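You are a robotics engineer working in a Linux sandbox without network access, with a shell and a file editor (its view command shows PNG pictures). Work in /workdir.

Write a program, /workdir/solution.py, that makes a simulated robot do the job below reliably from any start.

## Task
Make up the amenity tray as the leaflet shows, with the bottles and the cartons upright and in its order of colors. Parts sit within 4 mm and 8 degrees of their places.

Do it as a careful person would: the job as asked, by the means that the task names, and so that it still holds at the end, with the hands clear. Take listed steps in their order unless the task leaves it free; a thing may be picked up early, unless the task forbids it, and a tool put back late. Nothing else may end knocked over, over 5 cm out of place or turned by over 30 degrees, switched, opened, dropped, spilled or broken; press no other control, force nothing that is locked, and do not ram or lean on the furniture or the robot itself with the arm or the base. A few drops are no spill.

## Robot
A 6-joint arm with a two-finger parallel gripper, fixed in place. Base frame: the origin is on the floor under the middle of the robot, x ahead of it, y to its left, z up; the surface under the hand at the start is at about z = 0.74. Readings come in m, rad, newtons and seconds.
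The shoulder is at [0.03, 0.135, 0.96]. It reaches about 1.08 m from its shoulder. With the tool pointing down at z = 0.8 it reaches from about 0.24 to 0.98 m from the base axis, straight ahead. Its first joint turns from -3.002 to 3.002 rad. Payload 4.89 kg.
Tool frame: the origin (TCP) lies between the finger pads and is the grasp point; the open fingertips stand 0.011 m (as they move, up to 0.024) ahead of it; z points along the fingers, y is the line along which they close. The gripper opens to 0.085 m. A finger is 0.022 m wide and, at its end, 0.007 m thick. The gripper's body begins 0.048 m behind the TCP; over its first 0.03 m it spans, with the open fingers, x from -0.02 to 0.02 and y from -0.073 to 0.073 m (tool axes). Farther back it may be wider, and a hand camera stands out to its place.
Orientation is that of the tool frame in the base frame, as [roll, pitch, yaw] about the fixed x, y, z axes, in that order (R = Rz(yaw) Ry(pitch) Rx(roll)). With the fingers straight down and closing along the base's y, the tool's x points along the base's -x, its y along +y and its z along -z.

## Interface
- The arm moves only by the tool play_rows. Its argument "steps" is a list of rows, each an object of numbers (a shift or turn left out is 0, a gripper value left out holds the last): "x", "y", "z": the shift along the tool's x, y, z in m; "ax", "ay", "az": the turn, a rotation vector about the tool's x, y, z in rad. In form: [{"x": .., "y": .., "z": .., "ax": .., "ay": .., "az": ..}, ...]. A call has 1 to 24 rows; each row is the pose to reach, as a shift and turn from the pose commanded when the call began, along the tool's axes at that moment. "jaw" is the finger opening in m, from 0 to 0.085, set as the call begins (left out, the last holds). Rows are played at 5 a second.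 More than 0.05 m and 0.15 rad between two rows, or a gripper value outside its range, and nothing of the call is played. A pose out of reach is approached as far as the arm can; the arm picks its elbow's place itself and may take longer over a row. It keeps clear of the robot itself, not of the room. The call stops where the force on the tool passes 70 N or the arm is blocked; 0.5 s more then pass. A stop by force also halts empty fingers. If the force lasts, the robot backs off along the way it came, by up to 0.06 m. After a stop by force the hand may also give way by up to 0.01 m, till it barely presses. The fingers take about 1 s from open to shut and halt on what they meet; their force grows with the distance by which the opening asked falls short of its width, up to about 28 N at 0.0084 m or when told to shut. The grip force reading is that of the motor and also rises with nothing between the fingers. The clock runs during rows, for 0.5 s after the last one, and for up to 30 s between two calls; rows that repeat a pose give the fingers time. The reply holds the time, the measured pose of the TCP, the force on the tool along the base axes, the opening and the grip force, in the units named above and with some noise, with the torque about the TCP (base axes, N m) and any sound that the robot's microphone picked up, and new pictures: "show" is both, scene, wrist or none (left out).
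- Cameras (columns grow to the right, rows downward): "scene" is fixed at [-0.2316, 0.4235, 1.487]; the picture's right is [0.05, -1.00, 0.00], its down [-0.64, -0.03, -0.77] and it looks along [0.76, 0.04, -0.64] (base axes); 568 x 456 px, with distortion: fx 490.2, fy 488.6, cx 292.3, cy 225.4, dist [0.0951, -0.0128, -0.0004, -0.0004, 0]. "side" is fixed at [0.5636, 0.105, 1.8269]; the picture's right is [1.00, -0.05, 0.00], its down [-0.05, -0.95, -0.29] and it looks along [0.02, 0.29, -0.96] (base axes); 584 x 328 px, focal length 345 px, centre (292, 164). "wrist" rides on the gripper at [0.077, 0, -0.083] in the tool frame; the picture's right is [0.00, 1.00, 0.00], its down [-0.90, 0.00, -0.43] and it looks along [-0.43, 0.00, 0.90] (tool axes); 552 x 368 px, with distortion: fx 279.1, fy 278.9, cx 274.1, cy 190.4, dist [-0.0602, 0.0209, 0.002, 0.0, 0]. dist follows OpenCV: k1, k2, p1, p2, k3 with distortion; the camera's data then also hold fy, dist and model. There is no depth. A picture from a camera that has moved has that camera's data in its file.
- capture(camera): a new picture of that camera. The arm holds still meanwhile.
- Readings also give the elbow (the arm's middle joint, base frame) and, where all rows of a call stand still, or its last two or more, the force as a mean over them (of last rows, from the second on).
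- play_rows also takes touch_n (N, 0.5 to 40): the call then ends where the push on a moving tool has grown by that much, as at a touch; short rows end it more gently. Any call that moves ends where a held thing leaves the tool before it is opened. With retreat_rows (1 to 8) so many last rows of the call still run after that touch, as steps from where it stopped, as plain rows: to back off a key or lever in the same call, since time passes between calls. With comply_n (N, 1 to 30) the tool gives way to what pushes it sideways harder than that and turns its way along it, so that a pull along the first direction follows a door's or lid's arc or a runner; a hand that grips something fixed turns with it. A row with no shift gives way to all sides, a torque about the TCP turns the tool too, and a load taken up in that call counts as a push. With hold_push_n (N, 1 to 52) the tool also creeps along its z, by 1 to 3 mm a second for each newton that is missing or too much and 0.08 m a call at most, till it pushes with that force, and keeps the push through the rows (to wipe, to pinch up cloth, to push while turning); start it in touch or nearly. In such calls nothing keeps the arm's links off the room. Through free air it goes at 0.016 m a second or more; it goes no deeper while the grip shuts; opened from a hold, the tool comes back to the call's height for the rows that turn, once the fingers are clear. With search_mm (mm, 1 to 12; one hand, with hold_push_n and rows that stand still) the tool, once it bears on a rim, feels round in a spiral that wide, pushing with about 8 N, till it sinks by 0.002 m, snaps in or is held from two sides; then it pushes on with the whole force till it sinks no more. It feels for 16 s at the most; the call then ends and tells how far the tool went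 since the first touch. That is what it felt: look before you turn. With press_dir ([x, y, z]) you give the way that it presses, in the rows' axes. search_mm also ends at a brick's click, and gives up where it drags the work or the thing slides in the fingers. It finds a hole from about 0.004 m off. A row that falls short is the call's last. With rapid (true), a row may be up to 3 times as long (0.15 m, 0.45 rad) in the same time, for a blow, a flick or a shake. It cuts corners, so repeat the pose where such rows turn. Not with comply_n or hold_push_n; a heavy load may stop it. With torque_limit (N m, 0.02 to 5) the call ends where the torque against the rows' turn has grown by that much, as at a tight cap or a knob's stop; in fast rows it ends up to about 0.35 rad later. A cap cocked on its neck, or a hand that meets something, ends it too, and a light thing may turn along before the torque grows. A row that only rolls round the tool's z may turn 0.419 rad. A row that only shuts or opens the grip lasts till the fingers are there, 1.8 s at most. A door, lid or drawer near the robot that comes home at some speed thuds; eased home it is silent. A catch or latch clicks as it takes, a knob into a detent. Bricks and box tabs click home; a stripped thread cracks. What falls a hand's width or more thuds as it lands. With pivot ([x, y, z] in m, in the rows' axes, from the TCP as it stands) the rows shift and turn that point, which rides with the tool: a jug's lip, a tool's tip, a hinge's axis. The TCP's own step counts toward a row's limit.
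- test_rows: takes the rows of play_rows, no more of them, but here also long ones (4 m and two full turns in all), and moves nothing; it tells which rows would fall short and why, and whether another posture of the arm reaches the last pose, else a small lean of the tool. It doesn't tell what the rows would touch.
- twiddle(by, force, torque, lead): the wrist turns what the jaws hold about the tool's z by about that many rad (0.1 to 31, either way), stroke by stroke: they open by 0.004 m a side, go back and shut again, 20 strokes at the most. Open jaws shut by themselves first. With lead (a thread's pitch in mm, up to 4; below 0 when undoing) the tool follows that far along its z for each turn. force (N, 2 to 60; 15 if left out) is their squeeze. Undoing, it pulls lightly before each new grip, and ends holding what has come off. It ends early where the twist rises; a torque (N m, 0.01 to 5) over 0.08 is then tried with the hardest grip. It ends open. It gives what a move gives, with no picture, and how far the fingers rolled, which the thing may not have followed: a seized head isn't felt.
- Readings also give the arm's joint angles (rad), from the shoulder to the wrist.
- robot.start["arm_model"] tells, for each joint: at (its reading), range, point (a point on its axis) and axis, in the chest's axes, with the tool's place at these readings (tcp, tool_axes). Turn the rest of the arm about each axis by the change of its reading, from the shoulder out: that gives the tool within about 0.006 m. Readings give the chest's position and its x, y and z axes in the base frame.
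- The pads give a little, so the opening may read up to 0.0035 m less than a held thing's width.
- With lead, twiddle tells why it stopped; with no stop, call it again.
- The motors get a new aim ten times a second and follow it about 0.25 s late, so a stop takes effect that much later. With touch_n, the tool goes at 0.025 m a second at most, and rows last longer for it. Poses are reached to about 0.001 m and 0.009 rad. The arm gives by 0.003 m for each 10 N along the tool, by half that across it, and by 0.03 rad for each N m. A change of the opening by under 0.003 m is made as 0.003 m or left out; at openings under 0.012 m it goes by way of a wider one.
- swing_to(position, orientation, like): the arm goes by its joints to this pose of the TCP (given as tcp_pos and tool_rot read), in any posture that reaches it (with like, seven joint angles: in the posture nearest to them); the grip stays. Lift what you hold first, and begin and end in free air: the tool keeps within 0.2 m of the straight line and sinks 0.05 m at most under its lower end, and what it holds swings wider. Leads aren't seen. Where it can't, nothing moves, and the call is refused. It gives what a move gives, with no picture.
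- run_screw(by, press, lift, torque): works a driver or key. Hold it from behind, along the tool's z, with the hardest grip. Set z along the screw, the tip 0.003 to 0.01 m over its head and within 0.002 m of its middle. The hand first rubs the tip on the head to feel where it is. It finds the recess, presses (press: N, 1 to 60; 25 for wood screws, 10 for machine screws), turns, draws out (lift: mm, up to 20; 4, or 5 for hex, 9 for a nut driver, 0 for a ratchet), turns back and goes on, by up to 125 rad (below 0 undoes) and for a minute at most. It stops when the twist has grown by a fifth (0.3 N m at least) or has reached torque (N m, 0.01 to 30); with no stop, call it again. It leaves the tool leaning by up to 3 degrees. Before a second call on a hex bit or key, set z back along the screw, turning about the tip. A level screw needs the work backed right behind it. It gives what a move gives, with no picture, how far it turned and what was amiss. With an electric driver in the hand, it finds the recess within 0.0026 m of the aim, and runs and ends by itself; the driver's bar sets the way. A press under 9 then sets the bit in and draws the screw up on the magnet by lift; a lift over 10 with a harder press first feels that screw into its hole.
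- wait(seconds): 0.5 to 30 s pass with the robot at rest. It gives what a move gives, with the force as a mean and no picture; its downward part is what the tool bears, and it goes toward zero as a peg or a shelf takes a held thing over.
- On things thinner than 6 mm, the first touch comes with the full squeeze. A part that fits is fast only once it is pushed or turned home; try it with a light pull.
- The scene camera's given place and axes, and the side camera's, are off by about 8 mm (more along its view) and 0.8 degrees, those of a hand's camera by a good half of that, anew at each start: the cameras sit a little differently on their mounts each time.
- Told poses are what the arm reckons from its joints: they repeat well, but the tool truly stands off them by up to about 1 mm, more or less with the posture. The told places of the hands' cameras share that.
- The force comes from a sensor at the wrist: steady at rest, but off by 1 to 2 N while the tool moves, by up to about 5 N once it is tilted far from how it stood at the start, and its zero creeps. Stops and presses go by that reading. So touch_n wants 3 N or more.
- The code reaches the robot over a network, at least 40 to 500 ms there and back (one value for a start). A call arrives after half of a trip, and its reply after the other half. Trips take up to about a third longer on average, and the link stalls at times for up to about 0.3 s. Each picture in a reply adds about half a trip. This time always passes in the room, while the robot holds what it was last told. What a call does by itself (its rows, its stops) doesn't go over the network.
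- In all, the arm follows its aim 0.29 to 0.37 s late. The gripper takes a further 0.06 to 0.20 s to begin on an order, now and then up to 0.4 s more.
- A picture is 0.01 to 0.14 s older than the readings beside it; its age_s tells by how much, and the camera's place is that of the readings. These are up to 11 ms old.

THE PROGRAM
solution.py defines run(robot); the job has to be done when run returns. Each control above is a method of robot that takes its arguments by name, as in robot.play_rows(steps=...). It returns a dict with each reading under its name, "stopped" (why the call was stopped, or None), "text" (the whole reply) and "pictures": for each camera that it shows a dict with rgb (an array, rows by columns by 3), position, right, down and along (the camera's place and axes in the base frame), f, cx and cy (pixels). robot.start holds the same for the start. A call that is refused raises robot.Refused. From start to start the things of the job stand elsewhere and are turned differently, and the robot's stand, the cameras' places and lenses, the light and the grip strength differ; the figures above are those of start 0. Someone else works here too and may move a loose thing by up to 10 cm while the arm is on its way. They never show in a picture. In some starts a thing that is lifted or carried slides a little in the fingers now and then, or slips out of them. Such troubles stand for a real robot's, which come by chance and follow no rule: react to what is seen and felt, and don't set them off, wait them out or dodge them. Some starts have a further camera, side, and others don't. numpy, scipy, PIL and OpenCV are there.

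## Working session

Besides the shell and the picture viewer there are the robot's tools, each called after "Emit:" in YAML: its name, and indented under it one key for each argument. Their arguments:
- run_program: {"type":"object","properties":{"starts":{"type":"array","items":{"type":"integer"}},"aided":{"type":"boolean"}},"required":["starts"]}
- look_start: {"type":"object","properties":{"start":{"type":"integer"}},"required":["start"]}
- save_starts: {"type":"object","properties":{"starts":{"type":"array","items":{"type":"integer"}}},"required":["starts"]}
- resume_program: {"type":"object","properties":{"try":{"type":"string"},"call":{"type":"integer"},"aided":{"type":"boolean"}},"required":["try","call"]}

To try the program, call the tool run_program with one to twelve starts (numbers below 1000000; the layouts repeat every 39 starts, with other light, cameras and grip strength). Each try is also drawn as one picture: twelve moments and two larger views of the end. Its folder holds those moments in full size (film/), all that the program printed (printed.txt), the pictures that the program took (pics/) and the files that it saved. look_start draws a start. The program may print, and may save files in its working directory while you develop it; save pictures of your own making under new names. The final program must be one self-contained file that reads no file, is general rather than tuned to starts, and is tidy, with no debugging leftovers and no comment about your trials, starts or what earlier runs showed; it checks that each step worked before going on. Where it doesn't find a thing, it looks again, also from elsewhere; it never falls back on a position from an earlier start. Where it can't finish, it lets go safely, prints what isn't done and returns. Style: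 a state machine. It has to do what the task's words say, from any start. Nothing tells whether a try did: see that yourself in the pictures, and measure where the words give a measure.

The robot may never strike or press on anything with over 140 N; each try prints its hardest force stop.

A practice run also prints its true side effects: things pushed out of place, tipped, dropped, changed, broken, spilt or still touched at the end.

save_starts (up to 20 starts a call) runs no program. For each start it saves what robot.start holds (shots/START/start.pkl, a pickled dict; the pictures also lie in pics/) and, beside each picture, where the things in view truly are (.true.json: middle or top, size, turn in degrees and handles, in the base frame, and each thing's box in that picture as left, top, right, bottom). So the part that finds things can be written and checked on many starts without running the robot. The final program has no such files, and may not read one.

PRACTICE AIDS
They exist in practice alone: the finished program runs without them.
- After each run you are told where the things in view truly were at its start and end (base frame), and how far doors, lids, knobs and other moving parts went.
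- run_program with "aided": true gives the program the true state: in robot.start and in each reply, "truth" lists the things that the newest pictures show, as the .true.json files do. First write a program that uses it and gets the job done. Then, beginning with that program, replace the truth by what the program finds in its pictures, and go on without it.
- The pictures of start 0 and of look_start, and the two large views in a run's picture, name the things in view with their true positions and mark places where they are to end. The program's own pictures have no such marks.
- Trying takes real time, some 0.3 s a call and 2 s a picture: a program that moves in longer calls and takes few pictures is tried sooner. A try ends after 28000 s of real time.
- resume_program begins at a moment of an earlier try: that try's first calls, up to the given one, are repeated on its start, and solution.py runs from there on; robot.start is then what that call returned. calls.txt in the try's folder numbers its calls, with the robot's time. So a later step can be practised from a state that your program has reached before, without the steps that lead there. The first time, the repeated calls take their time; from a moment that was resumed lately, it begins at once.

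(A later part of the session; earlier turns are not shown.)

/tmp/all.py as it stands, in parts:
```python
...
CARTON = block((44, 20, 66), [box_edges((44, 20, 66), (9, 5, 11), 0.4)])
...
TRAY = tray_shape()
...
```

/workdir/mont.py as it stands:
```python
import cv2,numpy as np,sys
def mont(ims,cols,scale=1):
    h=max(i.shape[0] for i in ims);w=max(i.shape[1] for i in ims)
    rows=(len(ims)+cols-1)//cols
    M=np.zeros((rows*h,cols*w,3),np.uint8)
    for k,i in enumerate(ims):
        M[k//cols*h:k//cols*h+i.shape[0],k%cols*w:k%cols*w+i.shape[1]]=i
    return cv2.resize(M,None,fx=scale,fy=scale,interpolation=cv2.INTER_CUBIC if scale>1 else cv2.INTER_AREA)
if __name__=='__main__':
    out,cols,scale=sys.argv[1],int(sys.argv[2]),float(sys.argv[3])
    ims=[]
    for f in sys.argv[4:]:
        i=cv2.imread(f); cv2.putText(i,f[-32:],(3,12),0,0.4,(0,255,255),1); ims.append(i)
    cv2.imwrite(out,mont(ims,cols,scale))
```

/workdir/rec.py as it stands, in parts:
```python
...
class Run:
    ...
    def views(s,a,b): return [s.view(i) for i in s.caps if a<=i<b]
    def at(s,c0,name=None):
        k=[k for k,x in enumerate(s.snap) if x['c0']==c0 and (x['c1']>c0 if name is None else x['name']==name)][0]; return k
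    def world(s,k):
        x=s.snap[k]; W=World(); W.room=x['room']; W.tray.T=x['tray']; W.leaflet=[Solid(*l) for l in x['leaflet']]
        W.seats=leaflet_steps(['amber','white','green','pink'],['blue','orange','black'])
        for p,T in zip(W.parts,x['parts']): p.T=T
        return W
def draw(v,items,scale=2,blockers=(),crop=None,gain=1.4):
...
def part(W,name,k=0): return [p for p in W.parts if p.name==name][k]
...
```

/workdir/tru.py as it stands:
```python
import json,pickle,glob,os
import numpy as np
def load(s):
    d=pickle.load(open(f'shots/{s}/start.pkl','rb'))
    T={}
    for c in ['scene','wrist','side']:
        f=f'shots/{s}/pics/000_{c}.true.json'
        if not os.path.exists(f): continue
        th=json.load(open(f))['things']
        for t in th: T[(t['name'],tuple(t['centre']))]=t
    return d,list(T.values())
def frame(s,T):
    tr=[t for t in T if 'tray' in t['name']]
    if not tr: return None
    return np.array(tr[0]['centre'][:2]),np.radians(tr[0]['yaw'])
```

Emit:
run_program:
  starts: [118,121,122,124,125,126,131,132,133,134,135,137]

```text
start 118: the program ran to its end; ended at 959 s after 449 calls; force stops 0; side effects: none; picture: runs/012_start118/film.png
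truly, at the start (base frame, m): bamboo bottle stand middle [0.51, 0.811, 0.766], turned -161.0 degrees; guest shampoo bottle middle [0.422, 0.651, 0.794], turned 90.0 degrees; guest conditioner bottle middle [0.301, 0.834, 0.756], turned 45.0 degrees; guest body wash bottle middle [0.399, 0.747, 0.794], turned 90.0 degrees; guest lotion bottle middle [0.355, 0.638, 0.794], turned -61.0 degrees; soap saucer middle [0.201, 0.641, 0.757], turned -118.0 degrees; wrapped soap middle [0.373, 0.564, 0.761], turned -45.0 degrees; frosted rinsing glass middle [0.865, 0.413, 0.79], turned -132.0 degrees; glass cover middle [0.766, 0.313, 0.756], turned 54.0 degrees; frosted rinsing glass middle [0.957, 0.281, 0.79], turned -66.0 degrees; glass cover middle [0.845, 0.258, 0.756], turned -45.0 degrees; dental kit carton middle [0.825, 0.185, 0.783], turned -10.0 degrees; shower cap carton middle [0.68, 0.228, 0.783], turned 40.0 degrees; cotton pad carton middle [0.742, 0.213, 0.783], turned -45.0 degrees; amenity tray middle [0.587, 0.467, 0.762], turned -45.0 degrees; amenity board middle [0.605, 0.484, 0.745], turned -45.0 degrees
truly, at the end (base frame, m): bamboo bottle stand middle [0.574, 0.551, 0.772], turned 135.0 degrees; guest shampoo bottle middle [0.529, 0.596, 0.806], turned -161.0 degrees; guest conditioner bottle middle [0.558, 0.566, 0.806], turned -11.0 degrees; guest body wash bottle middle [0.589, 0.537, 0.806], turned -43.0 degrees; guest lotion bottle middle [0.618, 0.507, 0.806], turned 154.0 degrees; soap saucer middle [0.485, 0.506, 0.772], turned -45.0 degrees; wrapped soap middle [0.485, 0.506, 0.784], turned -45.0 degrees; frosted rinsing glass middle [0.662, 0.461, 0.796], turned -167.0 degrees; glass cover middle [0.662, 0.462, 0.831], turned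 -96.0 degrees; frosted rinsing glass middle [0.709, 0.413, 0.796], turned 70.0 degrees; glass cover middle [0.708, 0.413, 0.831], turned -165.0 degrees; dental kit carton middle [0.554, 0.435, 0.789], turned 135.0 degrees; shower cap carton middle [0.595, 0.394, 0.789], turned -45.0 degrees; cotton pad carton middle [0.636, 0.352, 0.789], turned -45.0 degrees; amenity tray middle [0.587, 0.467, 0.762], turned -45.0 degrees; amenity board middle [0.605, 0.484, 0.745], turned -45.0 degrees
The tray is made up as the leaflet shows.

start 121: the program ran to its end; ended at 847 s after 437 calls; force stops 0; side effects: none; picture: runs/012_start121/film.png
truly, at the start (base frame, m): bamboo bottle stand middle [0.228, 0.822, 0.766], turned 167.0 degrees; guest shampoo bottle middle [0.276, 0.629, 0.794], turned -45.0 degrees; guest conditioner bottle middle [0.228, 0.665, 0.794], turned -95.0 degrees; guest body wash bottle middle [0.168, 0.738, 0.794], turned -30.0 degrees; guest lotion bottle middle [0.309, 0.701, 0.794], turned 158.0 degrees; soap saucer middle [0.101, 0.588, 0.755], turned 160.0 degrees; wrapped soap middle [0.208, 0.552, 0.761], turned 8.0 degrees; frosted rinsing glass middle [0.742, 0.392, 0.79], turned -76.0 degrees; glass cover middle [0.633, 0.329, 0.756], turned -45.0 degrees; frosted rinsing glass middle [0.815, 0.311, 0.79], turned -27.0 degrees; glass cover middle [0.701, 0.279, 0.756], turned -118.0 degrees; dental kit carton middle [0.645, 0.134, 0.783], turned -45.0 degrees; shower cap carton middle [0.583, 0.221, 0.783], turned 116.0 degrees; cotton pad carton middle [0.549, 0.181, 0.783], turned -157.0 degrees; amenity tray middle [0.445, 0.467, 0.762], turned -45.0 degrees; amenity board middle [0.463, 0.484, 0.745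], turned -45.0 degrees
truly, at the end (base frame, m): bamboo bottle stand middle [0.432, 0.55, 0.772], turned 135.0 degrees; guest shampoo bottle middle [0.388, 0.595, 0.806], turned -120.0 degrees; guest conditioner bottle middle [0.417, 0.565, 0.806], turned 37.0 degrees; guest body wash bottle middle [0.446, 0.535, 0.806], turned -133.0 degrees; guest lotion bottle middle [0.476, 0.505, 0.806], turned 88.0 degrees; soap saucer middle [0.344, 0.506, 0.772], turned 135.0 degrees; wrapped soap middle [0.345, 0.505, 0.784], turned 135.0 degrees; frosted rinsing glass middle [0.52, 0.461, 0.796], turned 150.0 degrees; glass cover middle [0.52, 0.46, 0.831], turned -90.0 degrees; frosted rinsing glass middle [0.567, 0.414, 0.796], turned -116.0 degrees; glass cover middle [0.568, 0.413, 0.831], turned 25.0 degrees; dental kit carton middle [0.414, 0.434, 0.789], turned -45.0 degrees; shower cap carton middle [0.454, 0.393, 0.789], turned 135.0 degrees; cotton pad carton middle [0.495, 0.352, 0.789], turned 135.0 degrees; amenity tray middle [0.446, 0.467, 0.762], turned -45.0 degrees; amenity board middle [0.463, 0.484, 0.745], turned -45.0 degrees
The tray is made up as the leaflet shows.

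start 122: the program ran to its end; ended at 814 s after 395 calls; force stops 0; side effects: none; picture: runs/012_start122/film.png
truly, at the start (base frame, m): bamboo bottle stand middle [0.346, 0.803, 0.766], turned 128.0 degrees; guest shampoo bottle middle [0.326, 0.607, 0.794], turned -127.0 degrees; guest conditioner bottle middle [0.32, 0.706, 0.794], turned -91.0 degrees; guest body wash bottle middle [0.209, 0.652, 0.794], turned 7.0 degrees; guest lotion bottle middle [0.327, 0.403, 0.794], turned -137.0 degrees; soap saucer middle [0.107, 0.57, 0.755], turned 32.0 degrees; wrapped soap middle [0.235, 0.519, 0.761], turned -64.0 degrees; frosted rinsing glass middle [0.781, 0.36, 0.79], turned 163.0 degrees; glass cover middle [0.646, 0.279, 0.756], turned -109.0 degrees; frosted rinsing glass middle [0.857, 0.262, 0.79], turned -180.0 degrees; glass cover middle [0.807, 0.176, 0.754], turned -17.0 degrees; dental kit carton middle [0.697, 0.14, 0.783], turned 130.0 degrees; shower cap carton middle [0.574, 0.198, 0.783], turned 50.0 degrees; cotton pad carton middle [0.636, 0.177, 0.783], turned -45.0 degrees
truly, at the end (base frame, m): bamboo bottle stand middle [0.468, 0.514, 0.772], turned 135.0 degrees; guest shampoo bottle middle [0.424, 0.558, 0.806], turned 87.0 degrees; guest conditioner bottle middle [0.453, 0.529, 0.806], turned 23.0 degrees; guest body wash bottle middle [0.483, 0.499, 0.806], turned 83.0 degrees; guest lotion bottle middle [0.512, 0.47, 0.806], turned 169.0 degrees; soap saucer middle [0.379, 0.47, 0.772], turned 135.0 degrees; wrapped soap middle [0.379, 0.471, 0.784], turned -45.0 degrees; frosted rinsing glass middle [0.555, 0.425, 0.796], turned -122.0 degrees; glass cover middle [0.556, 0.425, 0.831],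 turned -84.0 degrees; frosted rinsing glass middle [0.603, 0.379, 0.796], turned -176.0 degrees; glass cover middle [0.603, 0.378, 0.831], turned -2.0 degrees; dental kit carton middle [0.448, 0.398, 0.789], turned -45.0 degrees; shower cap carton middle [0.489, 0.358, 0.789], turned -45.0 degrees; cotton pad carton middle [0.531, 0.316, 0.789], turned -45.0 degrees; amenity tray middle [0.481, 0.431, 0.762], turned -45.0 degrees; amenity board middle [0.499, 0.449, 0.745], turned -45.0 degrees
The tray is made up as the leaflet shows.

start 124: the program ran to its end; ended at 1701 s after 909 calls; force stops 0; side effects: gt carton1 is still touched; picture: runs/012_start124/film.png
truly, at the start (base frame, m): bamboo bottle stand middle [0.401, 0.771, 0.766], turned 42.0 degrees; guest shampoo bottle middle [0.416, 0.694, 0.794], turned -175.0 degrees; guest conditioner bottle middle [0.259, 0.694, 0.794], turned -22.0 degrees; guest body wash bottle middle [0.311, 0.655, 0.794], turned 69.0 degrees; guest lotion bottle middle [0.382, 0.644, 0.794], turned -125.0 degrees; soap saucer middle [0.158, 0.595, 0.759], turned -32.0 degrees; wrapped soap middle [0.302, 0.493, 0.761], turned -45.0 degrees; frosted rinsing glass middle [0.791, 0.355, 0.79], turned -143.0 degrees; glass cover middle [0.708, 0.27, 0.756], turned -100.0 degrees; frosted rinsing glass middle [0.881, 0.262, 0.79], turned -79.0 degrees; glass cover middle [0.764, 0.104, 0.756], turned 66.0 degrees; dental kit carton middle [0.913, 0.14, 0.75], turned -130.0 degrees; shower cap carton middle [0.597, 0.138, 0.783], turned 68.0 degrees; cotton pad carton middle [0.671, 0.142, 0.783], turned -45.0 degrees; amenity tray middle [0.516, 0.396, 0.762], turned -45.0 degrees; amenity board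 middle [0.534, 0.414, 0.745], turned -45.0 degrees
truly, at the end (base frame, m): bamboo bottle stand middle [0.504, 0.48, 0.772], turned 135.0 degrees; guest shampoo bottle middle [0.46, 0.525, 0.806], turned -55.0 degrees; guest conditioner bottle middle [0.488, 0.495, 0.806], turned -14.0 degrees; guest body wash bottle middle [0.518, 0.466, 0.806], turned -159.0 degrees; guest lotion bottle middle [0.548, 0.436, 0.806], turned -86.0 degrees; soap saucer middle [0.414, 0.437, 0.772], turned 135.0 degrees; wrapped soap middle [0.415, 0.437, 0.784], turned -45.0 degrees; frosted rinsing glass middle [0.59, 0.391, 0.796], turned -98.0 degrees; glass cover middle [0.59, 0.39, 0.831], turned 111.0 degrees; frosted rinsing glass middle [0.637, 0.343, 0.796], turned -130.0 degrees; glass cover middle [0.636, 0.343, 0.831], turned 52.0 degrees; dental kit carton middle [0.482, 0.365, 0.789], turned -45.0 degrees; shower cap carton middle [0.533, 0.315, 0.804], turned -45.0 degrees; cotton pad carton middle [0.602, -0.013, 0.773], turned -119.0 degrees; amenity tray middle [0.516, 0.397, 0.762], turned -45.0 degrees; amenity board middle [0.534, 0.414, 0.745], turned -45.0 degrees
~^^^^^^^^^^^^^^^^^^^^^^^^
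  File "solution.py", line 929, in move
    return self.play(np.vstack([paced(self.kinematics.way(a, b), v) for a, b, v in legs]), **options)
           ~~~~~~~~~^^^^^^^^^^^^^^^^^^^^^^^^^^^^^^^^^^^^^^^^^^^^^^^^^^^^^^^^^^^^^^^^^^^^^^^^^^^^^^^^^
  File "solution.py", line 921, in play
    self.note(self.robot.play_rows(steps=rows, **options))
              ~~~~~~~~~~~~~~~~~~~~^^^^^^^^^^^^^^^^^^^^^^^
  File "solution.py", line 1845, in call
    if s.t > _CAP: raise SystemError('dev time cap')
                   ^^^^^^^^^^^^^^^^^^^^^^^^^^^^^^^^^
SystemError: dev time cap

start 125: the program ran to its end; ended at 698 s after 370 calls; force stops 0; side effects: none; picture: runs/012_start125/film.png
truly, at the start (base frame, m): bamboo bottle stand middle [0.37, 0.891, 0.765], turned -80.0 degrees; guest shampoo bottle middle [0.267, 0.697, 0.794], turned 179.0 degrees; guest conditioner bottle middle [0.25, 0.809, 0.794], turned -59.0 degrees; guest body wash bottle middle [0.213, 0.759, 0.794], turned 48.0 degrees; guest lotion bottle middle [0.361, 0.714, 0.794], turned -45.0 degrees; soap saucer middle [0.099, 0.658, 0.755], turned 125.0 degrees; wrapped soap middle [0.267, 0.599, 0.761], turned -45.0 degrees; frosted rinsing glass middle [0.747, 0.402, 0.79], turned 44.0 degrees; glass cover middle [0.664, 0.325, 0.756], turned 103.0 degrees; frosted rinsing glass middle [0.859, 0.37, 0.79], turned -160.0 degrees; glass cover middle [0.781, 0.281, 0.756], turned 53.0 degrees; dental kit carton middle [0.713, 0.24, 0.783], turned 102.0 degrees; shower cap carton middle [0.563, 0.273, 0.783], turned -108.0 degrees; cotton pad carton middle [0.605, 0.231, 0.783], turned 23.0 degrees; amenity tray middle [0.481, 0.502, 0.762], turned -45.0 degrees; amenity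 board middle [0.499, 0.52, 0.745], turned -45.0 degrees
truly, at the end (base frame, m): bamboo bottle stand middle [0.469, 0.586, 0.772], turned -45.0 degrees; guest shampoo bottle middle [0.425, 0.631, 0.806], turned 154.0 degrees; guest conditioner bottle middle [0.453, 0.601, 0.806], turned -146.0 degrees; guest body wash bottle middle [0.483, 0.571, 0.806], turned -100.0 degrees; guest lotion bottle middle [0.513, 0.541, 0.806], turned 142.0 degrees; soap saucer middle [0.379, 0.542, 0.772], turned -45.0 degrees; wrapped soap middle [0.379, 0.542, 0.784], turned 135.0 degrees; frosted rinsing glass middle [0.555, 0.495, 0.796], turned -80.0 degrees; glass cover middle [0.555, 0.495, 0.831], turned 139.0 degrees; frosted rinsing glass middle [0.603, 0.448, 0.796], turned 126.0 degrees; glass cover middle [0.603, 0.448, 0.831], turned -14.0 degrees; dental kit carton middle [0.448, 0.47, 0.789], turned 135.0 degrees; shower cap carton middle [0.49, 0.428, 0.789], turned 136.0 degrees; cotton pad carton middle [0.531, 0.388, 0.789], turned -45.0 degrees; amenity tray middle [0.481, 0.502, 0.762], turned -45.0 degrees; amenity board middle [0.499, 0.52, 0.745], turned -45.0 degrees
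The tray is made up as the leaflet shows.

start 126: the program ran to its end; ended at 732 s after 399 calls; force stops 0; side effects: none; picture: runs/012_start126/film.png
truly, at the start (base frame, m): bamboo bottle stand middle [0.402, 0.752, 0.766], turned -22.0 degrees; guest shampoo bottle middle [0.346, 0.559, 0.794], turned -45.0 degrees; guest conditioner bottle middle [0.317, 0.665, 0.794], turned 101.0 degrees; guest body wash bottle middle [0.27, 0.7, 0.794], turned -44.0 degrees; guest lotion bottle middle [0.38, 0.595, 0.794], turned 45.0 degrees; soap saucer middle [0.171, 0.522, 0.755], turned -37.0 degrees; wrapped soap middle [0.298, 0.512, 0.761], turned 9.0 degrees; frosted rinsing glass middle [0.797, 0.317, 0.79], turned 40.0 degrees; glass cover middle [0.704, 0.258, 0.756], turned -45.0 degrees; frosted rinsing glass middle [0.853, 0.22, 0.79], turned 144.0 degrees; glass cover middle [0.789, 0.157, 0.756], turned 50.0 degrees; dental kit carton middle [0.767, 0.088, 0.783], turned -62.0 degrees; shower cap carton middle [0.616, 0.218, 0.783], turned 46.0 degrees; cotton pad carton middle [0.626, 0.141, 0.783], turned 50.0 degrees; amenity tray middle [0.516, 0.396, 0.762], turned -45.0 degrees; amenity board middle [0.534, 0.414, 0.745], turned -45.0 degrees
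truly, at the end (base frame, m): bamboo bottle stand middle [0.503, 0.479, 0.772], turned -45.0 degrees; guest shampoo bottle middle [0.458, 0.524, 0.806], turned 90.0 degrees; guest conditioner bottle middle [0.488, 0.494, 0.806], turned -85.0 degrees; guest body wash bottle middle [0.518, 0.464, 0.806], turned -122.0 degrees; guest lotion bottle middle [0.548, 0.435, 0.806], turned -22.0 degrees; soap saucer middle [0.414, 0.435, 0.772], turned -45.0 degrees; wrapped soap middle [0.415, 0.435, 0.784], turned -45.0 degrees; frosted rinsing glass middle [0.59, 0.389, 0.796], turned -107.0 degrees; glass cover middle [0.59, 0.389, 0.831], turned 105.0 degrees; frosted rinsing glass middle [0.638, 0.342, 0.796], turned -120.0 degrees; glass cover middle [0.638, 0.342, 0.831], turned -70.0 degrees; dental kit carton middle [0.484, 0.363, 0.789], turned 135.0 degrees; shower cap carton middle [0.524, 0.323, 0.789], turned 135.0 degrees; cotton pad carton middle [0.565, 0.281, 0.789], turned -45.0 degrees; amenity tray middle [0.516, 0.396, 0.762], turned -45.0 degrees; amenity board middle [0.534, 0.414, 0.745], turned -45.0 degrees
The tray is made up as the leaflet shows.

start 131: the program ran to its end; ended at 728 s after 373 calls; force stops 0; side effects: none; picture: runs/012_start131/film.png
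truly, at the start (base frame, m): bamboo bottle stand middle [0.732, 0.255, 0.766], turned -90.0 degrees; guest shampoo bottle middle [0.566, 0.213, 0.794], turned 128.0 degrees; guest conditioner bottle middle [0.661, 0.257, 0.794], turned 54.0 degrees; guest body wash bottle middle [0.596, 0.268, 0.794], turned 6.0 degrees; guest lotion bottle middle [0.66, 0.2, 0.794], turned -90.0 degrees; soap saucer middle [0.449, 0.335, 0.757], turned 67.0 degrees; wrapped soap middle [0.475, 0.197, 0.761], turned 151.0 degrees; frosted rinsing glass middle [0.762, -0.274, 0.79], turned -179.0 degrees; glass cover middle [0.663, -0.29, 0.756], turned -156.0 degrees; frosted rinsing glass middle [0.756, -0.378, 0.79], turned 56.0 degrees; glass cover middle [0.589, -0.426, 0.756], turned -114.0 degrees; dental kit carton middle [0.67, -0.384, 0.783], turned 6.0 degrees; shower cap carton middle [0.495, -0.277, 0.783], turned 6.0 degrees; cotton pad carton middle [0.58, -0.259, 0.783], turned 160.0 degrees; amenity tray middle [0.595, -0.035, 0.762], turned -90.0 degrees; amenity board middle [0.62, -0.035, 0.745], turned -90.0 degrees
truly, at the end (base frame, m): bamboo bottle stand middle [0.645, 0.033, 0.772], turned 90.0 degrees; guest shampoo bottle middle [0.645, 0.096, 0.806], turned 146.0 degrees; guest conditioner bottle middle [0.645, 0.055, 0.806], turned 12.0 degrees; guest body wash bottle middle [0.646, 0.012, 0.806], turned -115.0 degrees; guest lotion bottle middle [0.645, -0.03, 0.806], turned 30.0 degrees; soap saucer middle [0.552, 0.065, 0.772], turned -90.0 degrees; wrapped soap middle [0.551, 0.064, 0.784], turned -90.0 degrees; frosted rinsing glass middle [0.643, -0.092, 0.796], turned -38.0 degrees; glass cover middle [0.643, -0.092, 0.831], turned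 -179.0 degrees; frosted rinsing glass middle [0.644, -0.159, 0.796], turned 161.0 degrees; glass cover middle [0.644, -0.159, 0.831], turned -69.0 degrees; dental kit carton middle [0.548, -0.035, 0.789], turned -90.0 degrees; shower cap carton middle [0.548, -0.092, 0.789], turned -90.0 degrees; cotton pad carton middle [0.548, -0.151, 0.789], turned -90.0 degrees; amenity tray middle [0.595, -0.035, 0.762], turned -90.0 degrees; amenity board middle [0.62, -0.035, 0.745], turned -90.0 degrees
The tray is made up as the leaflet shows.

start 132: the program ran to its end; ended at 751 s after 372 calls; force stops 0; side effects: none; picture: runs/012_start132/film.png
truly, at the start (base frame, m): bamboo bottle stand middle [0.424, 0.728, 0.766], turned -79.0 degrees; guest shampoo bottle middle [0.392, 0.602, 0.794], turned 153.0 degrees; guest conditioner bottle middle [0.357, 0.647, 0.794], turned -45.0 degrees; guest body wash bottle middle [0.328, 0.561, 0.794], turned -66.0 degrees; guest lotion bottle middle [0.419, 0.54, 0.794], turned -121.0 degrees; soap saucer middle [0.223, 0.532, 0.759], turned -36.0 degrees; wrapped soap middle [0.311, 0.461, 0.761], turned -14.0 degrees; frosted rinsing glass middle [0.806, 0.29, 0.79], turned -45.0 degrees; glass cover middle [0.739, 0.223, 0.756], turned -45.0 degrees; frosted rinsing glass middle [0.978, 0.191, 0.785], turned -8.0 degrees; glass cover middle [0.843, 0.212, 0.756], turned 145.0 degrees; dental kit carton middle [0.786, 0.086, 0.783], turned 97.0 degrees; shower cap carton middle [0.616, 0.139, 0.783], turned -152.0 degrees; cotton pad carton middle [0.706, 0.107, 0.783], turned -45.0 degrees
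truly, at the end (base frame, m): bamboo bottle stand middle [0.538, 0.444, 0.772], turned -45.0 degrees; guest shampoo bottle middle [0.494, 0.488, 0.806], turned -9.0 degrees; guest conditioner bottle middle [0.524, 0.459, 0.806], turned -123.0 degrees; guest body wash bottle middle [0.552, 0.429, 0.806], turned -121.0 degrees; guest lotion bottle middle [0.583, 0.4, 0.806], turned -122.0 degrees; soap saucer middle [0.449, 0.4, 0.772], turned -45.0 degrees; wrapped soap middle [0.449, 0.401, 0.784], turned 135.0 degrees; frosted rinsing glass middle [0.626, 0.355, 0.796], turned -171.0 degrees; glass cover middle [0.626, 0.355, 0.831], turned 166.0 degrees; frosted rinsing glass middle [0.674, 0.308, 0.796], turned 148.0 degrees; glass cover middle [0.673, 0.308, 0.831], turned 25.0 degrees; dental kit carton middle [0.52, 0.328, 0.789], turned -45.0 degrees; shower cap carton middle [0.56, 0.287, 0.789], turned 135.0 degrees; cotton pad carton middle [0.602, 0.246, 0.789], turned -45.0 degrees; amenity tray middle [0.552, 0.361, 0.762], turned -45.0 degrees; amenity board middle [0.569, 0.378, 0.745], turned -45.0 degrees
The tray is made up as the leaflet shows.

start 133: the program ran to its end; ended at 851 s after 450 calls; force stops 0; side effects: none; picture: runs/012_start133/film.png
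truly, at the start (base frame, m): bamboo bottle stand middle [0.443, 0.733, 0.766], turned -45.0 degrees; guest shampoo bottle middle [0.36, 0.631, 0.794], turned -110.0 degrees; guest conditioner bottle middle [0.319, 0.729, 0.794], turned -88.0 degrees; guest body wash bottle middle [0.126, 0.666, 0.756], turned 47.0 degrees; guest lotion bottle middle [0.415, 0.668, 0.794], turned -15.0 degrees; soap saucer middle [0.272, 0.609, 0.759], turned -30.0 degrees; wrapped soap middle [0.315, 0.514, 0.761], turned -114.0 degrees; frosted rinsing glass middle [0.806, 0.361, 0.79], turned -45.0 degrees; glass cover middle [0.739, 0.293, 0.756], turned -45.0 degrees; frosted rinsing glass middle [0.865, 0.317, 0.79], turned 43.0 degrees; glass cover middle [0.858, 0.192, 0.756], turned 109.0 degrees; dental kit carton middle [0.76, 0.124, 0.783], turned -45.0 degrees; shower cap carton middle [0.498, 0.298, 0.783], turned -30.0 degrees; cotton pad carton middle [0.696, 0.18, 0.783], turned 89.0 degrees
truly, at the end (base frame, m): bamboo bottle stand middle [0.538, 0.516, 0.772], turned 135.0 degrees; guest shampoo bottle middle [0.494, 0.561, 0.806], turned 72.0 degrees; guest conditioner bottle middle [0.524, 0.53, 0.806], turned 10.0 degrees; guest body wash bottle middle [0.553, 0.502, 0.806], turned 123.0 degrees; guest lotion bottle middle [0.582, 0.471, 0.806], turned -149.0 degrees; soap saucer middle [0.45, 0.47, 0.772], turned -45.0 degrees; wrapped soap middle [0.451, 0.47, 0.784], turned -45.0 degrees; frosted rinsing glass middle [0.627, 0.425, 0.796], turned -60.0 degrees; glass cover middle [0.626, 0.425, 0.831], turned 106.0 degrees; frosted rinsing glass middle [0.674, 0.378, 0.796], turned -19.0 degrees; glass cover middle [0.674, 0.378, 0.831], turned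 -160.0 degrees; dental kit carton middle [0.519, 0.399, 0.789], turned -45.0 degrees; shower cap carton middle [0.56, 0.357, 0.789], turned -45.0 degrees; cotton pad carton middle [0.6, 0.317, 0.789], turned -45.0 degrees; amenity tray middle [0.552, 0.431, 0.762], turned -45.0 degrees; amenity board middle [0.569, 0.449, 0.745], turned -45.0 degrees
The tray is made up as the leaflet shows.

start 134: the program ran to its end; ended at 854 s after 421 calls; force stops 0; side effects: none; picture: runs/012_start134/film.png
truly, at the start (base frame, m): bamboo bottle stand middle [0.479, 0.698, 0.766], turned -45.0 degrees; guest shampoo bottle middle [0.351, 0.568, 0.794], turned 172.0 degrees; guest conditioner bottle middle [0.303, 0.624, 0.794], turned -82.0 degrees; guest body wash bottle middle [0.351, 0.718, 0.794], turned 180.0 degrees; guest lotion bottle middle [0.416, 0.632, 0.794], turned 18.0 degrees; soap saucer middle [0.271, 0.477, 0.755], turned 24.0 degrees; wrapped soap middle [0.373, 0.493, 0.761], turned -45.0 degrees; frosted rinsing glass middle [0.835, 0.333, 0.79], turned -78.0 degrees; glass cover middle [0.774, 0.258, 0.756], turned -45.0 degrees; frosted rinsing glass middle [0.913, 0.275, 0.79], turned 101.0 degrees; glass cover middle [0.846, 0.137, 0.756], turned -65.0 degrees; dental kit carton middle [0.843, 0.024, 0.75], turned -143.0 degrees; shower cap carton middle [0.697, 0.173, 0.783], turned 112.0 degrees; cotton pad carton middle [0.54, 0.257, 0.783], turned -35.0 degrees; amenity tray middle [0.587, 0.396, 0.762], turned -45.0 degrees; amenity board middle [0.605, 0.414, 0.745], turned -45.0 degrees
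truly, at the end (base frame, m): bamboo bottle stand middle [0.574, 0.48, 0.772], turned -45.0 degrees; guest shampoo bottle middle [0.529, 0.524, 0.806], turned 172.0 degrees; guest conditioner bottle middle [0.559, 0.495, 0.806], turned -116.0 degrees; guest body wash bottle middle [0.589, 0.465, 0.806], turned 174.0 degrees; guest lotion bottle middle [0.618, 0.435, 0.806], turned -28.0 degrees; soap saucer middle [0.485, 0.435, 0.772], turned -45.0 degrees; wrapped soap middle [0.486, 0.434, 0.784], turned -44.0 degrees; frosted rinsing glass middle [0.661, 0.389, 0.796], turned 101.0 degrees; glass cover middle [0.661, 0.389, 0.831], turned -92.0 degrees; frosted rinsing glass middle [0.709, 0.343, 0.796], turned 26.0 degrees; glass cover middle [0.709, 0.343, 0.831], turned -43.0 degrees; dental kit carton middle [0.554, 0.363, 0.789], turned -45.0 degrees; shower cap carton middle [0.596, 0.322, 0.789], turned 136.0 degrees; cotton pad carton middle [0.636, 0.281, 0.789], turned 136.0 degrees; amenity tray middle [0.587, 0.396, 0.762], turned -45.0 degrees; amenity board middle [0.605, 0.414, 0.745], turned -45.0 degrees
The tray is made up as the leaflet shows.

start 135: the program ran to its end; ended at 934 s after 452 calls; force stops 0; side effects: none; picture: runs/012_start135/film.png
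truly, at the start (base frame, m): bamboo bottle stand middle [0.373, 0.733, 0.766], turned -45.0 degrees; guest shampoo bottle middle [0.351, 0.669, 0.794], turned -100.0 degrees; guest conditioner bottle middle [0.404, 0.867, 0.756], turned 134.0 degrees; guest body wash bottle middle [0.188, 0.797, 0.756], turned 45.0 degrees; guest lotion bottle middle [0.281, 0.64, 0.794], turned 84.0 degrees; soap saucer middle [0.154, 0.598, 0.759], turned 105.0 degrees; wrapped soap middle [0.249, 0.542, 0.761], turned 103.0 degrees; frosted rinsing glass middle [0.762, 0.323, 0.79], turned 111.0 degrees; glass cover middle [0.644, 0.264, 0.756], turned 97.0 degrees; frosted rinsing glass middle [0.857, 0.276, 0.79], turned -174.0 degrees; glass cover middle [0.792, 0.212, 0.756], turned 131.0 degrees; dental kit carton middle [0.696, 0.088, 0.783], turned -13.0 degrees; shower cap carton middle [0.559, 0.191, 0.783], turned -140.0 degrees; cotton pad carton middle [0.59, 0.15, 0.783], turned 44.0 degrees; amenity tray middle [0.481, 0.431, 0.762], turned -45.0 degrees; amenity board middle [0.499, 0.449, 0.745], turned -45.0 degrees
truly, at the end (base frame, m): bamboo bottle stand middle [0.468, 0.514, 0.772], turned 135.0 degrees; guest shampoo bottle middle [0.424, 0.559, 0.806], turned -31.0 degrees; guest conditioner bottle middle [0.453, 0.53, 0.806], turned -123.0 degrees; guest body wash bottle middle [0.483, 0.5, 0.806], turned -34.0 degrees; guest lotion bottle middle [0.512, 0.47, 0.806], turned 17.0 degrees; soap saucer middle [0.38, 0.471, 0.772], turned 135.0 degrees; wrapped soap middle [0.38, 0.47, 0.784], turned 135.0 degrees; frosted rinsing glass middle [0.555, 0.425, 0.796], turned 156.0 degrees; glass cover middle [0.556, 0.425, 0.831], turned 147.0 degrees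; frosted rinsing glass middle [0.602, 0.378, 0.796], turned 12.0 degrees; glass cover middle [0.603, 0.377, 0.831], turned -109.0 degrees; dental kit carton middle [0.449, 0.399, 0.789], turned 135.0 degrees; shower cap carton middle [0.49, 0.358, 0.789], turned -45.0 degrees; cotton pad carton middle [0.53, 0.317, 0.789], turned -45.0 degrees; amenity tray middle [0.481, 0.431, 0.762], turned -45.0 degrees; amenity board middle [0.499, 0.449, 0.745], turned -45.0 degrees
The tray is made up as the leaflet shows.

start 137: the program ran to its end; ended at 740 s after 389 calls; force stops 0; side effects: none; picture: runs/012_start137/film.png
truly, at the start (base frame, m): bamboo bottle stand middle [0.408, 0.698, 0.766], turned -45.0 degrees; guest shampoo bottle middle [0.308, 0.59, 0.794], turned -109.0 degrees; guest conditioner bottle middle [0.296, 0.7, 0.794], turned 115.0 degrees; guest body wash bottle middle [0.369, 0.659, 0.794], turned -148.0 degrees; guest lotion bottle middle [0.396, 0.608, 0.794], turned -45.0 degrees; soap saucer middle [0.18, 0.635, 0.758], turned 26.0 degrees; wrapped soap middle [0.302, 0.493, 0.761], turned -45.0 degrees; frosted rinsing glass middle [0.829, 0.332, 0.79], turned -63.0 degrees; glass cover middle [0.704, 0.258, 0.756], turned -45.0 degrees; frosted rinsing glass middle [0.907, 0.243, 0.79], turned -43.0 degrees; glass cover middle [0.762, 0.123, 0.756], turned 79.0 degrees; dental kit carton middle [0.865, 0.186, 0.783], turned 122.0 degrees; shower cap carton middle [0.615, 0.157, 0.783], turned -144.0 degrees; cotton pad carton middle [0.779, 0.28, 0.783], turned -58.0 degrees; amenity tray middle [0.516, 0.396, 0.762], turned -45.0 degrees; amenity board middle [0.534, 0.414, 0.745], turned -45.0 degrees
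truly, at the end (base frame, m): bamboo bottle stand middle [0.503, 0.479, 0.772], turned 135.0 degrees; guest shampoo bottle middle [0.458, 0.525, 0.806], turned -28.0 degrees; guest conditioner bottle middle [0.488, 0.495, 0.806], turned 143.0 degrees; guest body wash bottle middle [0.518, 0.465, 0.806], turned -139.0 degrees; guest lotion bottle middle [0.547, 0.435, 0.806], turned 66.0 degrees; soap saucer middle [0.415, 0.435, 0.772], turned 135.0 degrees; wrapped soap middle [0.414, 0.436, 0.784], turned 135.0 degrees; frosted rinsing glass middle [0.59, 0.389, 0.796], turned 11.0 degrees; glass cover middle [0.59, 0.389, 0.831], turned 106.0 degrees; frosted rinsing glass middle [0.638, 0.342, 0.796], turned 102.0 degrees; glass cover middle [0.638, 0.342, 0.831], turned 16.0 degrees; dental kit carton middle [0.484, 0.363, 0.789], turned -45.0 degrees; shower cap carton middle [0.525, 0.322, 0.789], turned -45.0 degrees; cotton pad carton middle [0.565, 0.281, 0.789], turned 135.0 degrees; amenity tray middle [0.516, 0.396, 0.762], turned -45.0 degrees; amenity board middle [0.534, 0.414, 0.745], turned -45.0 degrees
The tray is made up as the leaflet shows.
```

```bash
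cd /workdir
python lg.py "012*t124" | tail -n +12 | cut -c1-520 | head -24
```

```text
266 soap at [-220 -82 11 0 0 179] w36 c1.1 tilt0 T ok
288 blue carton at [463 99 0 67 73 73] w44 c1.9 tilt0 via [400 -230 0 16 -119 -119] T |S307 blue carton #1 [400 -231 1 16 -119 -119] moved 1.0 q0.93
317 blue carton at [400 -231 1 16 -119 -119] w44 c1.9 tilt45 ok
339 orange carton at [240 -125 33 0 0 112] w20 c0.5 tilt0 T T |353 set_down>release off [0 -1 10 0 0 0] f [0 0 0] ok
362 black carton at [290 -70 33 0 0 180] w20 c0.5 tilt0 T T |375 set_down>release off [0 1 8 0 0 0] f [1 0 0] |380 check>choose FAIL |S384 black carton #1 [119 -45 48 22 0 -178] moved 4.0 q0.86
393 black carton at [119 -45 48 22 0 -178] w20 c0.5 tilt14 T T |406 set_down>release off [0 1 7 0 0 0] f [0 0 0] |411 check>choose FAIL |S415 black carton #1 [118 -45 48 -24 0 178] moved 4.4 q0.84
424 black carton at [118 -45 48 -24 0 178] w20 c0.5 tilt1 T T |440 set_down>release off [0 1 8 0 0 0] f [1 0 0] |445 check>choose FAIL |S449 black carton #1 [118 -45 48 0 -14 0] moved 3.6 q0.85
458 black carton at [118 -45 48 0 -14 0] w20 c0.5 tilt14 T T |471 set_down>release off [0 1 8 0 0 0] f [1 -1 0] |476 check>choose FAIL |S480 black carton #1 [118 -45 48 0 -15 1] moved 3.4 q0.84
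489 black carton at [118 -45 48 0 -15 1] w20 c0.5 tilt15 T T |502 set_down>release off [-1 0 8 0 0 0] f [0 0 0] |507 check>choose FAIL |S511 black carton #1 [118 -45 48 0 -15 1] moved 3.2 q0.83
520 black carton at [118 -45 48 0 -15 1] w20 c0.5 tilt15 T T |533 set_down>release off [0 1 7 0 0 0] f [0 0 0] |538 check>choose FAIL |S542 black carton #1 [118 -44 48 0 -15 1] moved 3.7 q0.83
551 black carton at [118 -44 48 0 -15 1] w20 c0.5 tilt15 T T |567 set_down>release off [-1 0 7 0 0 0] f [0 0 0] |572 check>choose FAIL |S576 black carton #1 [118 -45 48 -25 -1 178] moved 3.7 q0.83
585 black carton at [118 -45 48 -25 -1 178] w20 c0.5 tilt1 T T |601 set_down>release off [0 0 9 0 0 0] f [2 0 0] |606 check>choose FAIL |S610 black carton #1 [118 -44 48 0 -14 0] moved 3.9 q0.84
619 black carton at [118 -44 48 0 -14 0] w20 c0.5 tilt14 T T |635 set_down>release off [-1 0 7 0 0 0] f [0 0 0] |640 check>choose FAIL |S644 black carton #1 [119 -45 48 -25 0 178] moved 3.4 q0.85
653 black carton at [119 -45 48 -25 0 178] w20 c0.5 tilt1 T T |668 set_down>release off [0 1 7 0 0 0] f [1 0 0] |673 check>choose FAIL |S677 black carton #1 [118 -45 48 0 -16 0] moved 4.0 q0.83
686 black carton at [118 -45 48 0 -16 0] w20 c0.5 tilt1 T T |701 set_down>release off [0 0 8 0 0 0] f [0 0 0] |706 check>choose FAIL |S710 black carton #1 [118 -45 48 -24 0 178] moved 2.7 q0.85
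719 black carton at [118 -45 48 -24 0 178] w20 c0.5 tilt1 T T |734 set_down>release off [0 0 8 0 0 0] f [2 -1 0] |739 check>choose FAIL |S743 black carton #1 [118 -45 48 0 -14 0] moved 3.3 q0.83
752 orange carton at [60 -46 28 0 -5 4] w20 c0.5 tilt5 |763 line_up>carry gap 20.0 inhand [2 0 7 0 -12 0] tray [0 0 0] q0.80 T |770 set_down>carry off [0 0 30 0 0 0] f [0 0 0] T |776 set_down>carry off [0 0 28 0 0 0] f [1 0 0] T |782 set_down>carry off [0 0 28 0 0 0] f [0 0 0] T |788 set_down>carry off [0 0 28 0 0 0] f [0 0 0] |793 line_up>set_down gap 19.6 inhand [-2 -1 -4 0 -14 0] tray [0 0 0] q0.48 |S799 orange carton #1 [349 -221 13 -82 60 82] moved 12.5 q0.91
809 orange carton at [349 -221 13 -82 60 82] w20 c0.6 tilt60 T |823 set_down>carry off [0 -1 32 0 0 0] f [1 0 0] |833 check>choose FAIL |S837 orange carton #1 [56 -45 47 0 18 0] moved 7.6 q0.90
846 black carton at [110 -45 38 104 0 -147] w20 c1.1 tilt10 via [351 -230 24 0 0 105] |S864 black carton #1 [352 -229 24 0 0 -74] moved 1.0 q0.98
874 orange carton at [56 -45 47 0 18 0] w20 c0.5 tilt18 |885 line_up>carry gap 19.6 inhand [-5 0 -8 0 -12 0] tray [0 0 0] q0.57 T |890 set_down>carry off [0 0 25 0 0 0] f [-1 0 0] T |896 set_down>carry off [0 0 24 0 0 0] f [-1 1 -1] T |902 set_down>carry off [0 0 24 0 0 0] f [-1 1 0] <Traceback (most recent call last):> <File "solution.py", line 1900, in run> <try: Job(r).run()> <~~~~~~~~~~^^> <File "solution.py", line 1530, in run> <state = state()> <File "solution.py", line 1856, in g> <try: nx = f(s)> <~^^^> <Fi
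```

```bash
cd /workdir && awk '$1>=317 && $1<470 || /STOP (3[3-9][0-9]|4[0-6][0-9])/' runs/012_start124/log.txt | grep -v -E "^(Trace|  File|    |System|END)" | cut -c1-170; cat sv.py | head -20
```

```text
317 t614 plan>approach blue carton at [ 400.4 -230.7    0.6   15.8 -119.4 -119.1] w44 c1.9 tilt45
317 t628 approach>grasp moved [-0.2 -0.1 -0.   0.  -0.  -0. ]
324 t633 grasp>lift gap 43.6 jaw 41.0 F [0.2, 8.0] f [ 0.9 -0.9  2.2]
329 t645 line_up>set_down gap 43.6 inhand [ 0.1 -0.1  0.9 -0.1 -0.1  0. ] tray [ 0.1 -0.  -0. ] q0.92
331 t650 set_down>release off [-0.3 -0.2  0.2  0.1  0.4  0. ] f [0.9 2.6 1.5]
335 t660 check>choose misfit [-0.4  0.1 -0.  -0.   0.   0. ]
339 t660 plan>approach orange carton at [ 239.7 -125.2   33.1   -0.1    0.1  112.4] w20 c0.5 tilt0
339 t670 approach>grasp moved [ 0.1  0.  -0.  -0.  -0.   0.2]
346 t675 grasp>lift gap 19.6 jaw 17.0 F [0.1, 8.4] f [0.  0.1 0.5]
351 t687 line_up>set_down gap 19.6 inhand [ 0.1 -0.3  0.1 -0.1 -0.1 -0. ] tray [-0.8  0.9 -0.2] q0.92
  STOP 355 row 9: touch [ 0.6 -0.4  0.4]
  STOP 356 row 7: touch [ 0.3 -0.1  0.2]
353 t694 set_down>release off [ 0.3 -1.1  9.5  0.1 -0.   0. ] f [ 0.3 -0.1  0.2]
358 t702 check>choose misfit [ 0.   0.3 -0.  -0.   0.  -0. ]
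362 t702 plan>approach black carton at [289.5 -70.   33.1  -0.    0.2 179.8] w20 c0.5 tilt0
362 t712 approach>grasp moved [-0.5 -0.1 -0.  -0.  -0.  -0. ]
369 t717 grasp>lift gap 19.6 jaw 17.0 F [0.1, 10.9] f [0.5 0.6 0.7]
373 t725 line_up>set_down gap 19.6 inhand [-0.4 -0.1  0.2 -0.1 -0.4 -0. ] tray [ 0.5 -0.2 -0.3] q0.96
  STOP 377 row 10: touch [0.7 0.  0.5]
  STOP 378 row 6: touch [1.1 0.1 0.5]
375 t731 set_down>release off [-0.2  0.6  7.6  0.2  0.   0. ] f [1.1 0.1 0.5]
380 t739 check>choose FAIL
384 t755 search>choose black carton #1 [ 118.6  -45.1   48.2   22.4    0.4 -178.4] moved 4.0 0.86 0.85 0.67 0.43
393 t755 plan>approach black carton at [ 118.6  -45.1   48.2   22.4    0.4 -178.4] w20 c0.5 tilt14
393 t768 approach>grasp moved [-0.2  0.1 -0.  -0.   0.   0. ]
400 t774 grasp>lift gap 19.6 jaw 17.0 F [0.0, 9.7] f [0.8 0.4 0.9]
404 t779 line_up>set_down gap 19.6 inhand [-0.   0.4 -0.1  0.   0.1  0. ] tray [0.1 0.  0.5] q0.92
  STOP 408 row 9: touch [ 0.5 -0.3  0.8]
  STOP 409 row 7: touch [ 0.3 -0.3  0.3]
406 t786 set_down>release off [-0.4  0.9  6.9  0.5  0.3  0.1] f [ 0.3 -0.3  0.3]
411 t794 check>choose FAIL
415 t806 search>choose black carton #1 [118.1 -44.9  48.2 -24.3  -0.4 178.3] moved 4.4 0.84 0.84
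424 t806 plan>approach black carton at [118.1 -44.9  48.2 -24.3  -0.4 178.3] w20 c0.5 tilt1
424 t816 approach>grasp moved [-0.3  0.1  0.  -0.  -0.   0.3]
431 t820 grasp>lift gap 19.6 jaw 17.0 F [0.0, 10.9] f [0.1 0.4 0.6]
438 t844 line_up>set_down gap 19.6 inhand [-0.5 -0.7  0.1  0.1 -0.  -0. ] tray [ 0.1  0.5 -0. ] q0.93
  STOP 442 row 10: touch [ 1.6 -0.7 -0.3]
  STOP 443 row 6: touch [ 1.4 -0.5  0.3]
440 t851 set_down>release off [-0.3  0.8  8.   0.1  0.1  0.1] f [ 1.4 -0.5  0.3]
445 t859 check>choose FAIL
449 t872 search>choose black carton #1 [118.4 -44.9  48.4   0.  -13.7   0.2] moved 3.6 0.84 0.85
458 t872 plan>approach black carton at [118.4 -44.9  48.4   0.  -13.7   0.2] w20 c0.5 tilt14
458 t882 approach>grasp moved [-0.2 -0.3  0.  -0.  -0.  -0. ]
465 t887 grasp>lift gap 19.6 jaw 17.0 F [0.0, 8.7] f [0.3 0.1 0. ]
469 t893 line_up>set_down gap 19.6 inhand [-0.2 -0.  -0.2 -0.1 -0.   0. ] tray [ 0.6  0.1 -0.2] q0.91
import glob,pickle
for f in sorted(glob.glob('src/*.py')): exec(compile(open(f).read(),f,'exec'))
from mont import mont
import tru
np.set_printoptions(precision=2,suppress=True,linewidth=180)
SV={int(f.split('start')[1].split('/')[0]):f for f in sorted(glob.glob('runs/00[567]*/survey.pkl'))}
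def survey(s):
    d=pickle.load(open(SV[s],'rb'))
    mk=lambda p:View(p,d['mount'],[x.at(p['tool']) for x in finger_solids(WIDE)])
    return d['tray'],[mk(p) for p in d['cal'] if p],mk(d['leaf']),[mk(p) for p in d['sur'] if p]
```

```bash
cd /workdir && cat > /tmp/a.py <<'E'
from rec import *
R=Run('012*t124')
ims=[]
for c in (351,373,404):
    k=R.at(c); x=R.snap[k]; v=R.views(x['c0'],x['c1'])[0]; W=R.world(k)
    T=v.tool@x['in_hand']
    ims.append(draw(v,[(CARTON,T),(TRAY,W.tray.T)],scale=2,crop=520))
k=R.at(384); x=R.snap[k]; W=R.world(k)
for v in R.views(x['c0'],x['c1']):
    ims.append(draw(v,[(None,part(W,'black carton').T)],scale=4,crop=520))
cv2.imwrite('v/a.png',np.vstack([np.hstack(ims[:3]),np.hstack(ims[3:6])]))
E
PYTHONPATH=. python /tmp/a.py
```

```text
Traceback (most recent call last):
  File "/tmp/a.py", line 1, in <module>
    from rec import *
  File "/workdir/rec.py", line 2, in <module>
    from sv import *
  File "/workdir/sv.py", line 2, in <module>
    for f in sorted(glob.glob('src/*.py')): exec(compile(open(f).read(),f,'exec'))
                                            ~~~~^^^^^^^^^^^^^^^^^^^^^^^^^^^^^^^^^^
  File "src/a_geometry.py", line 5, in <module>
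    import cv2
ModuleNotFoundError: No module named 'cv2'
```

View /workdir/v/a.png

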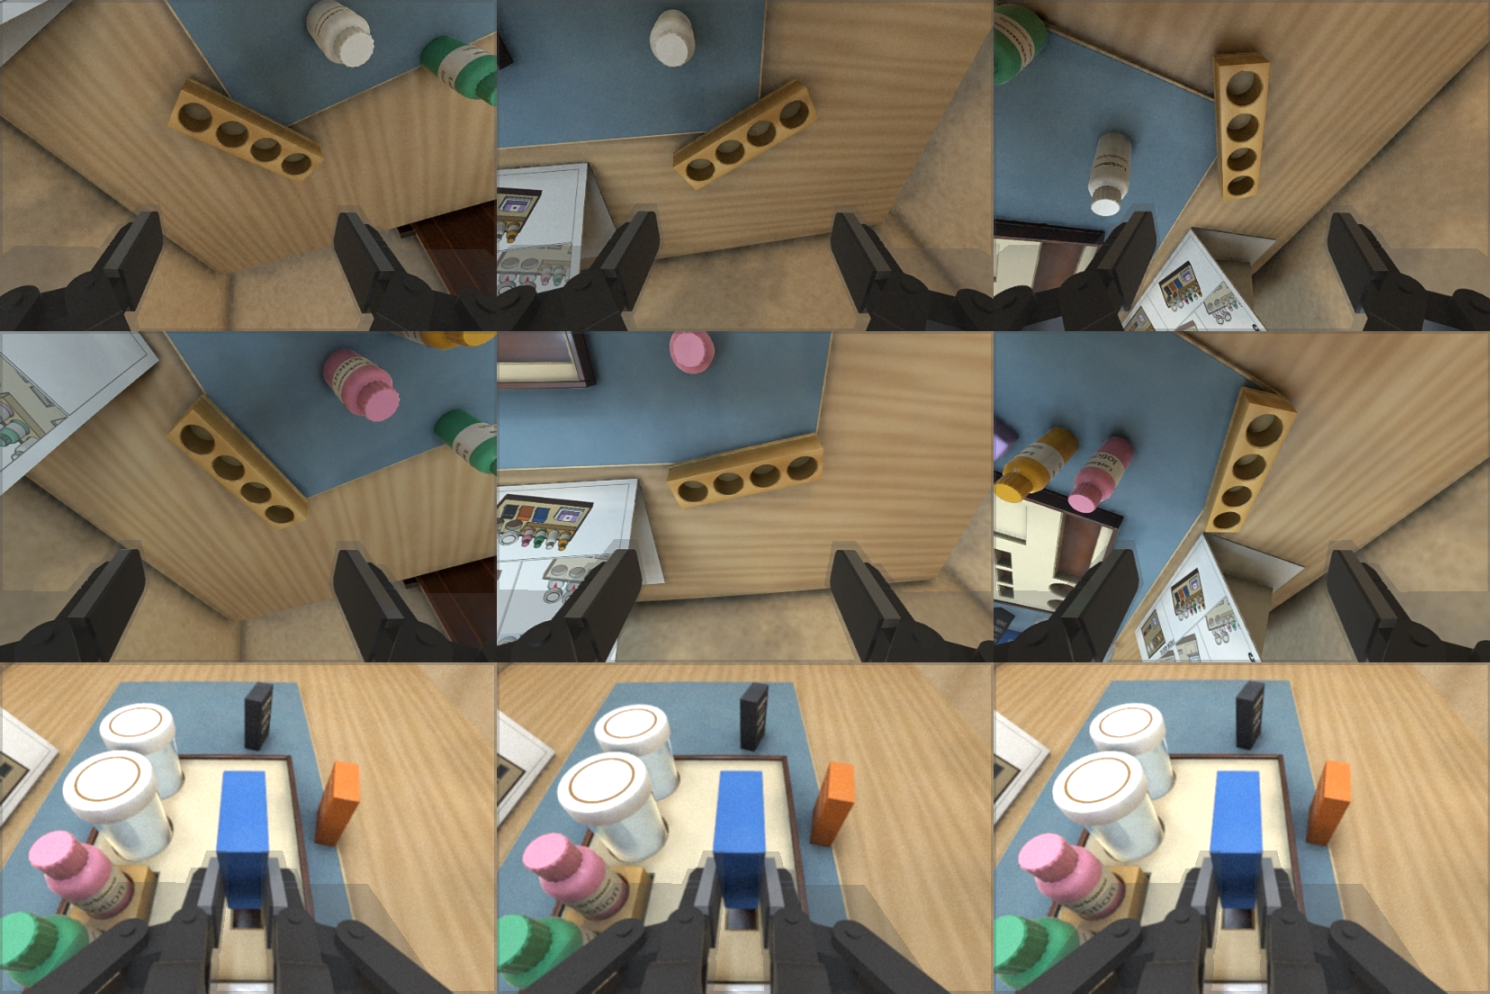

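```bash
cd /workdir && python - < /tmp/a.py && echo ok
```

```text
ok
```

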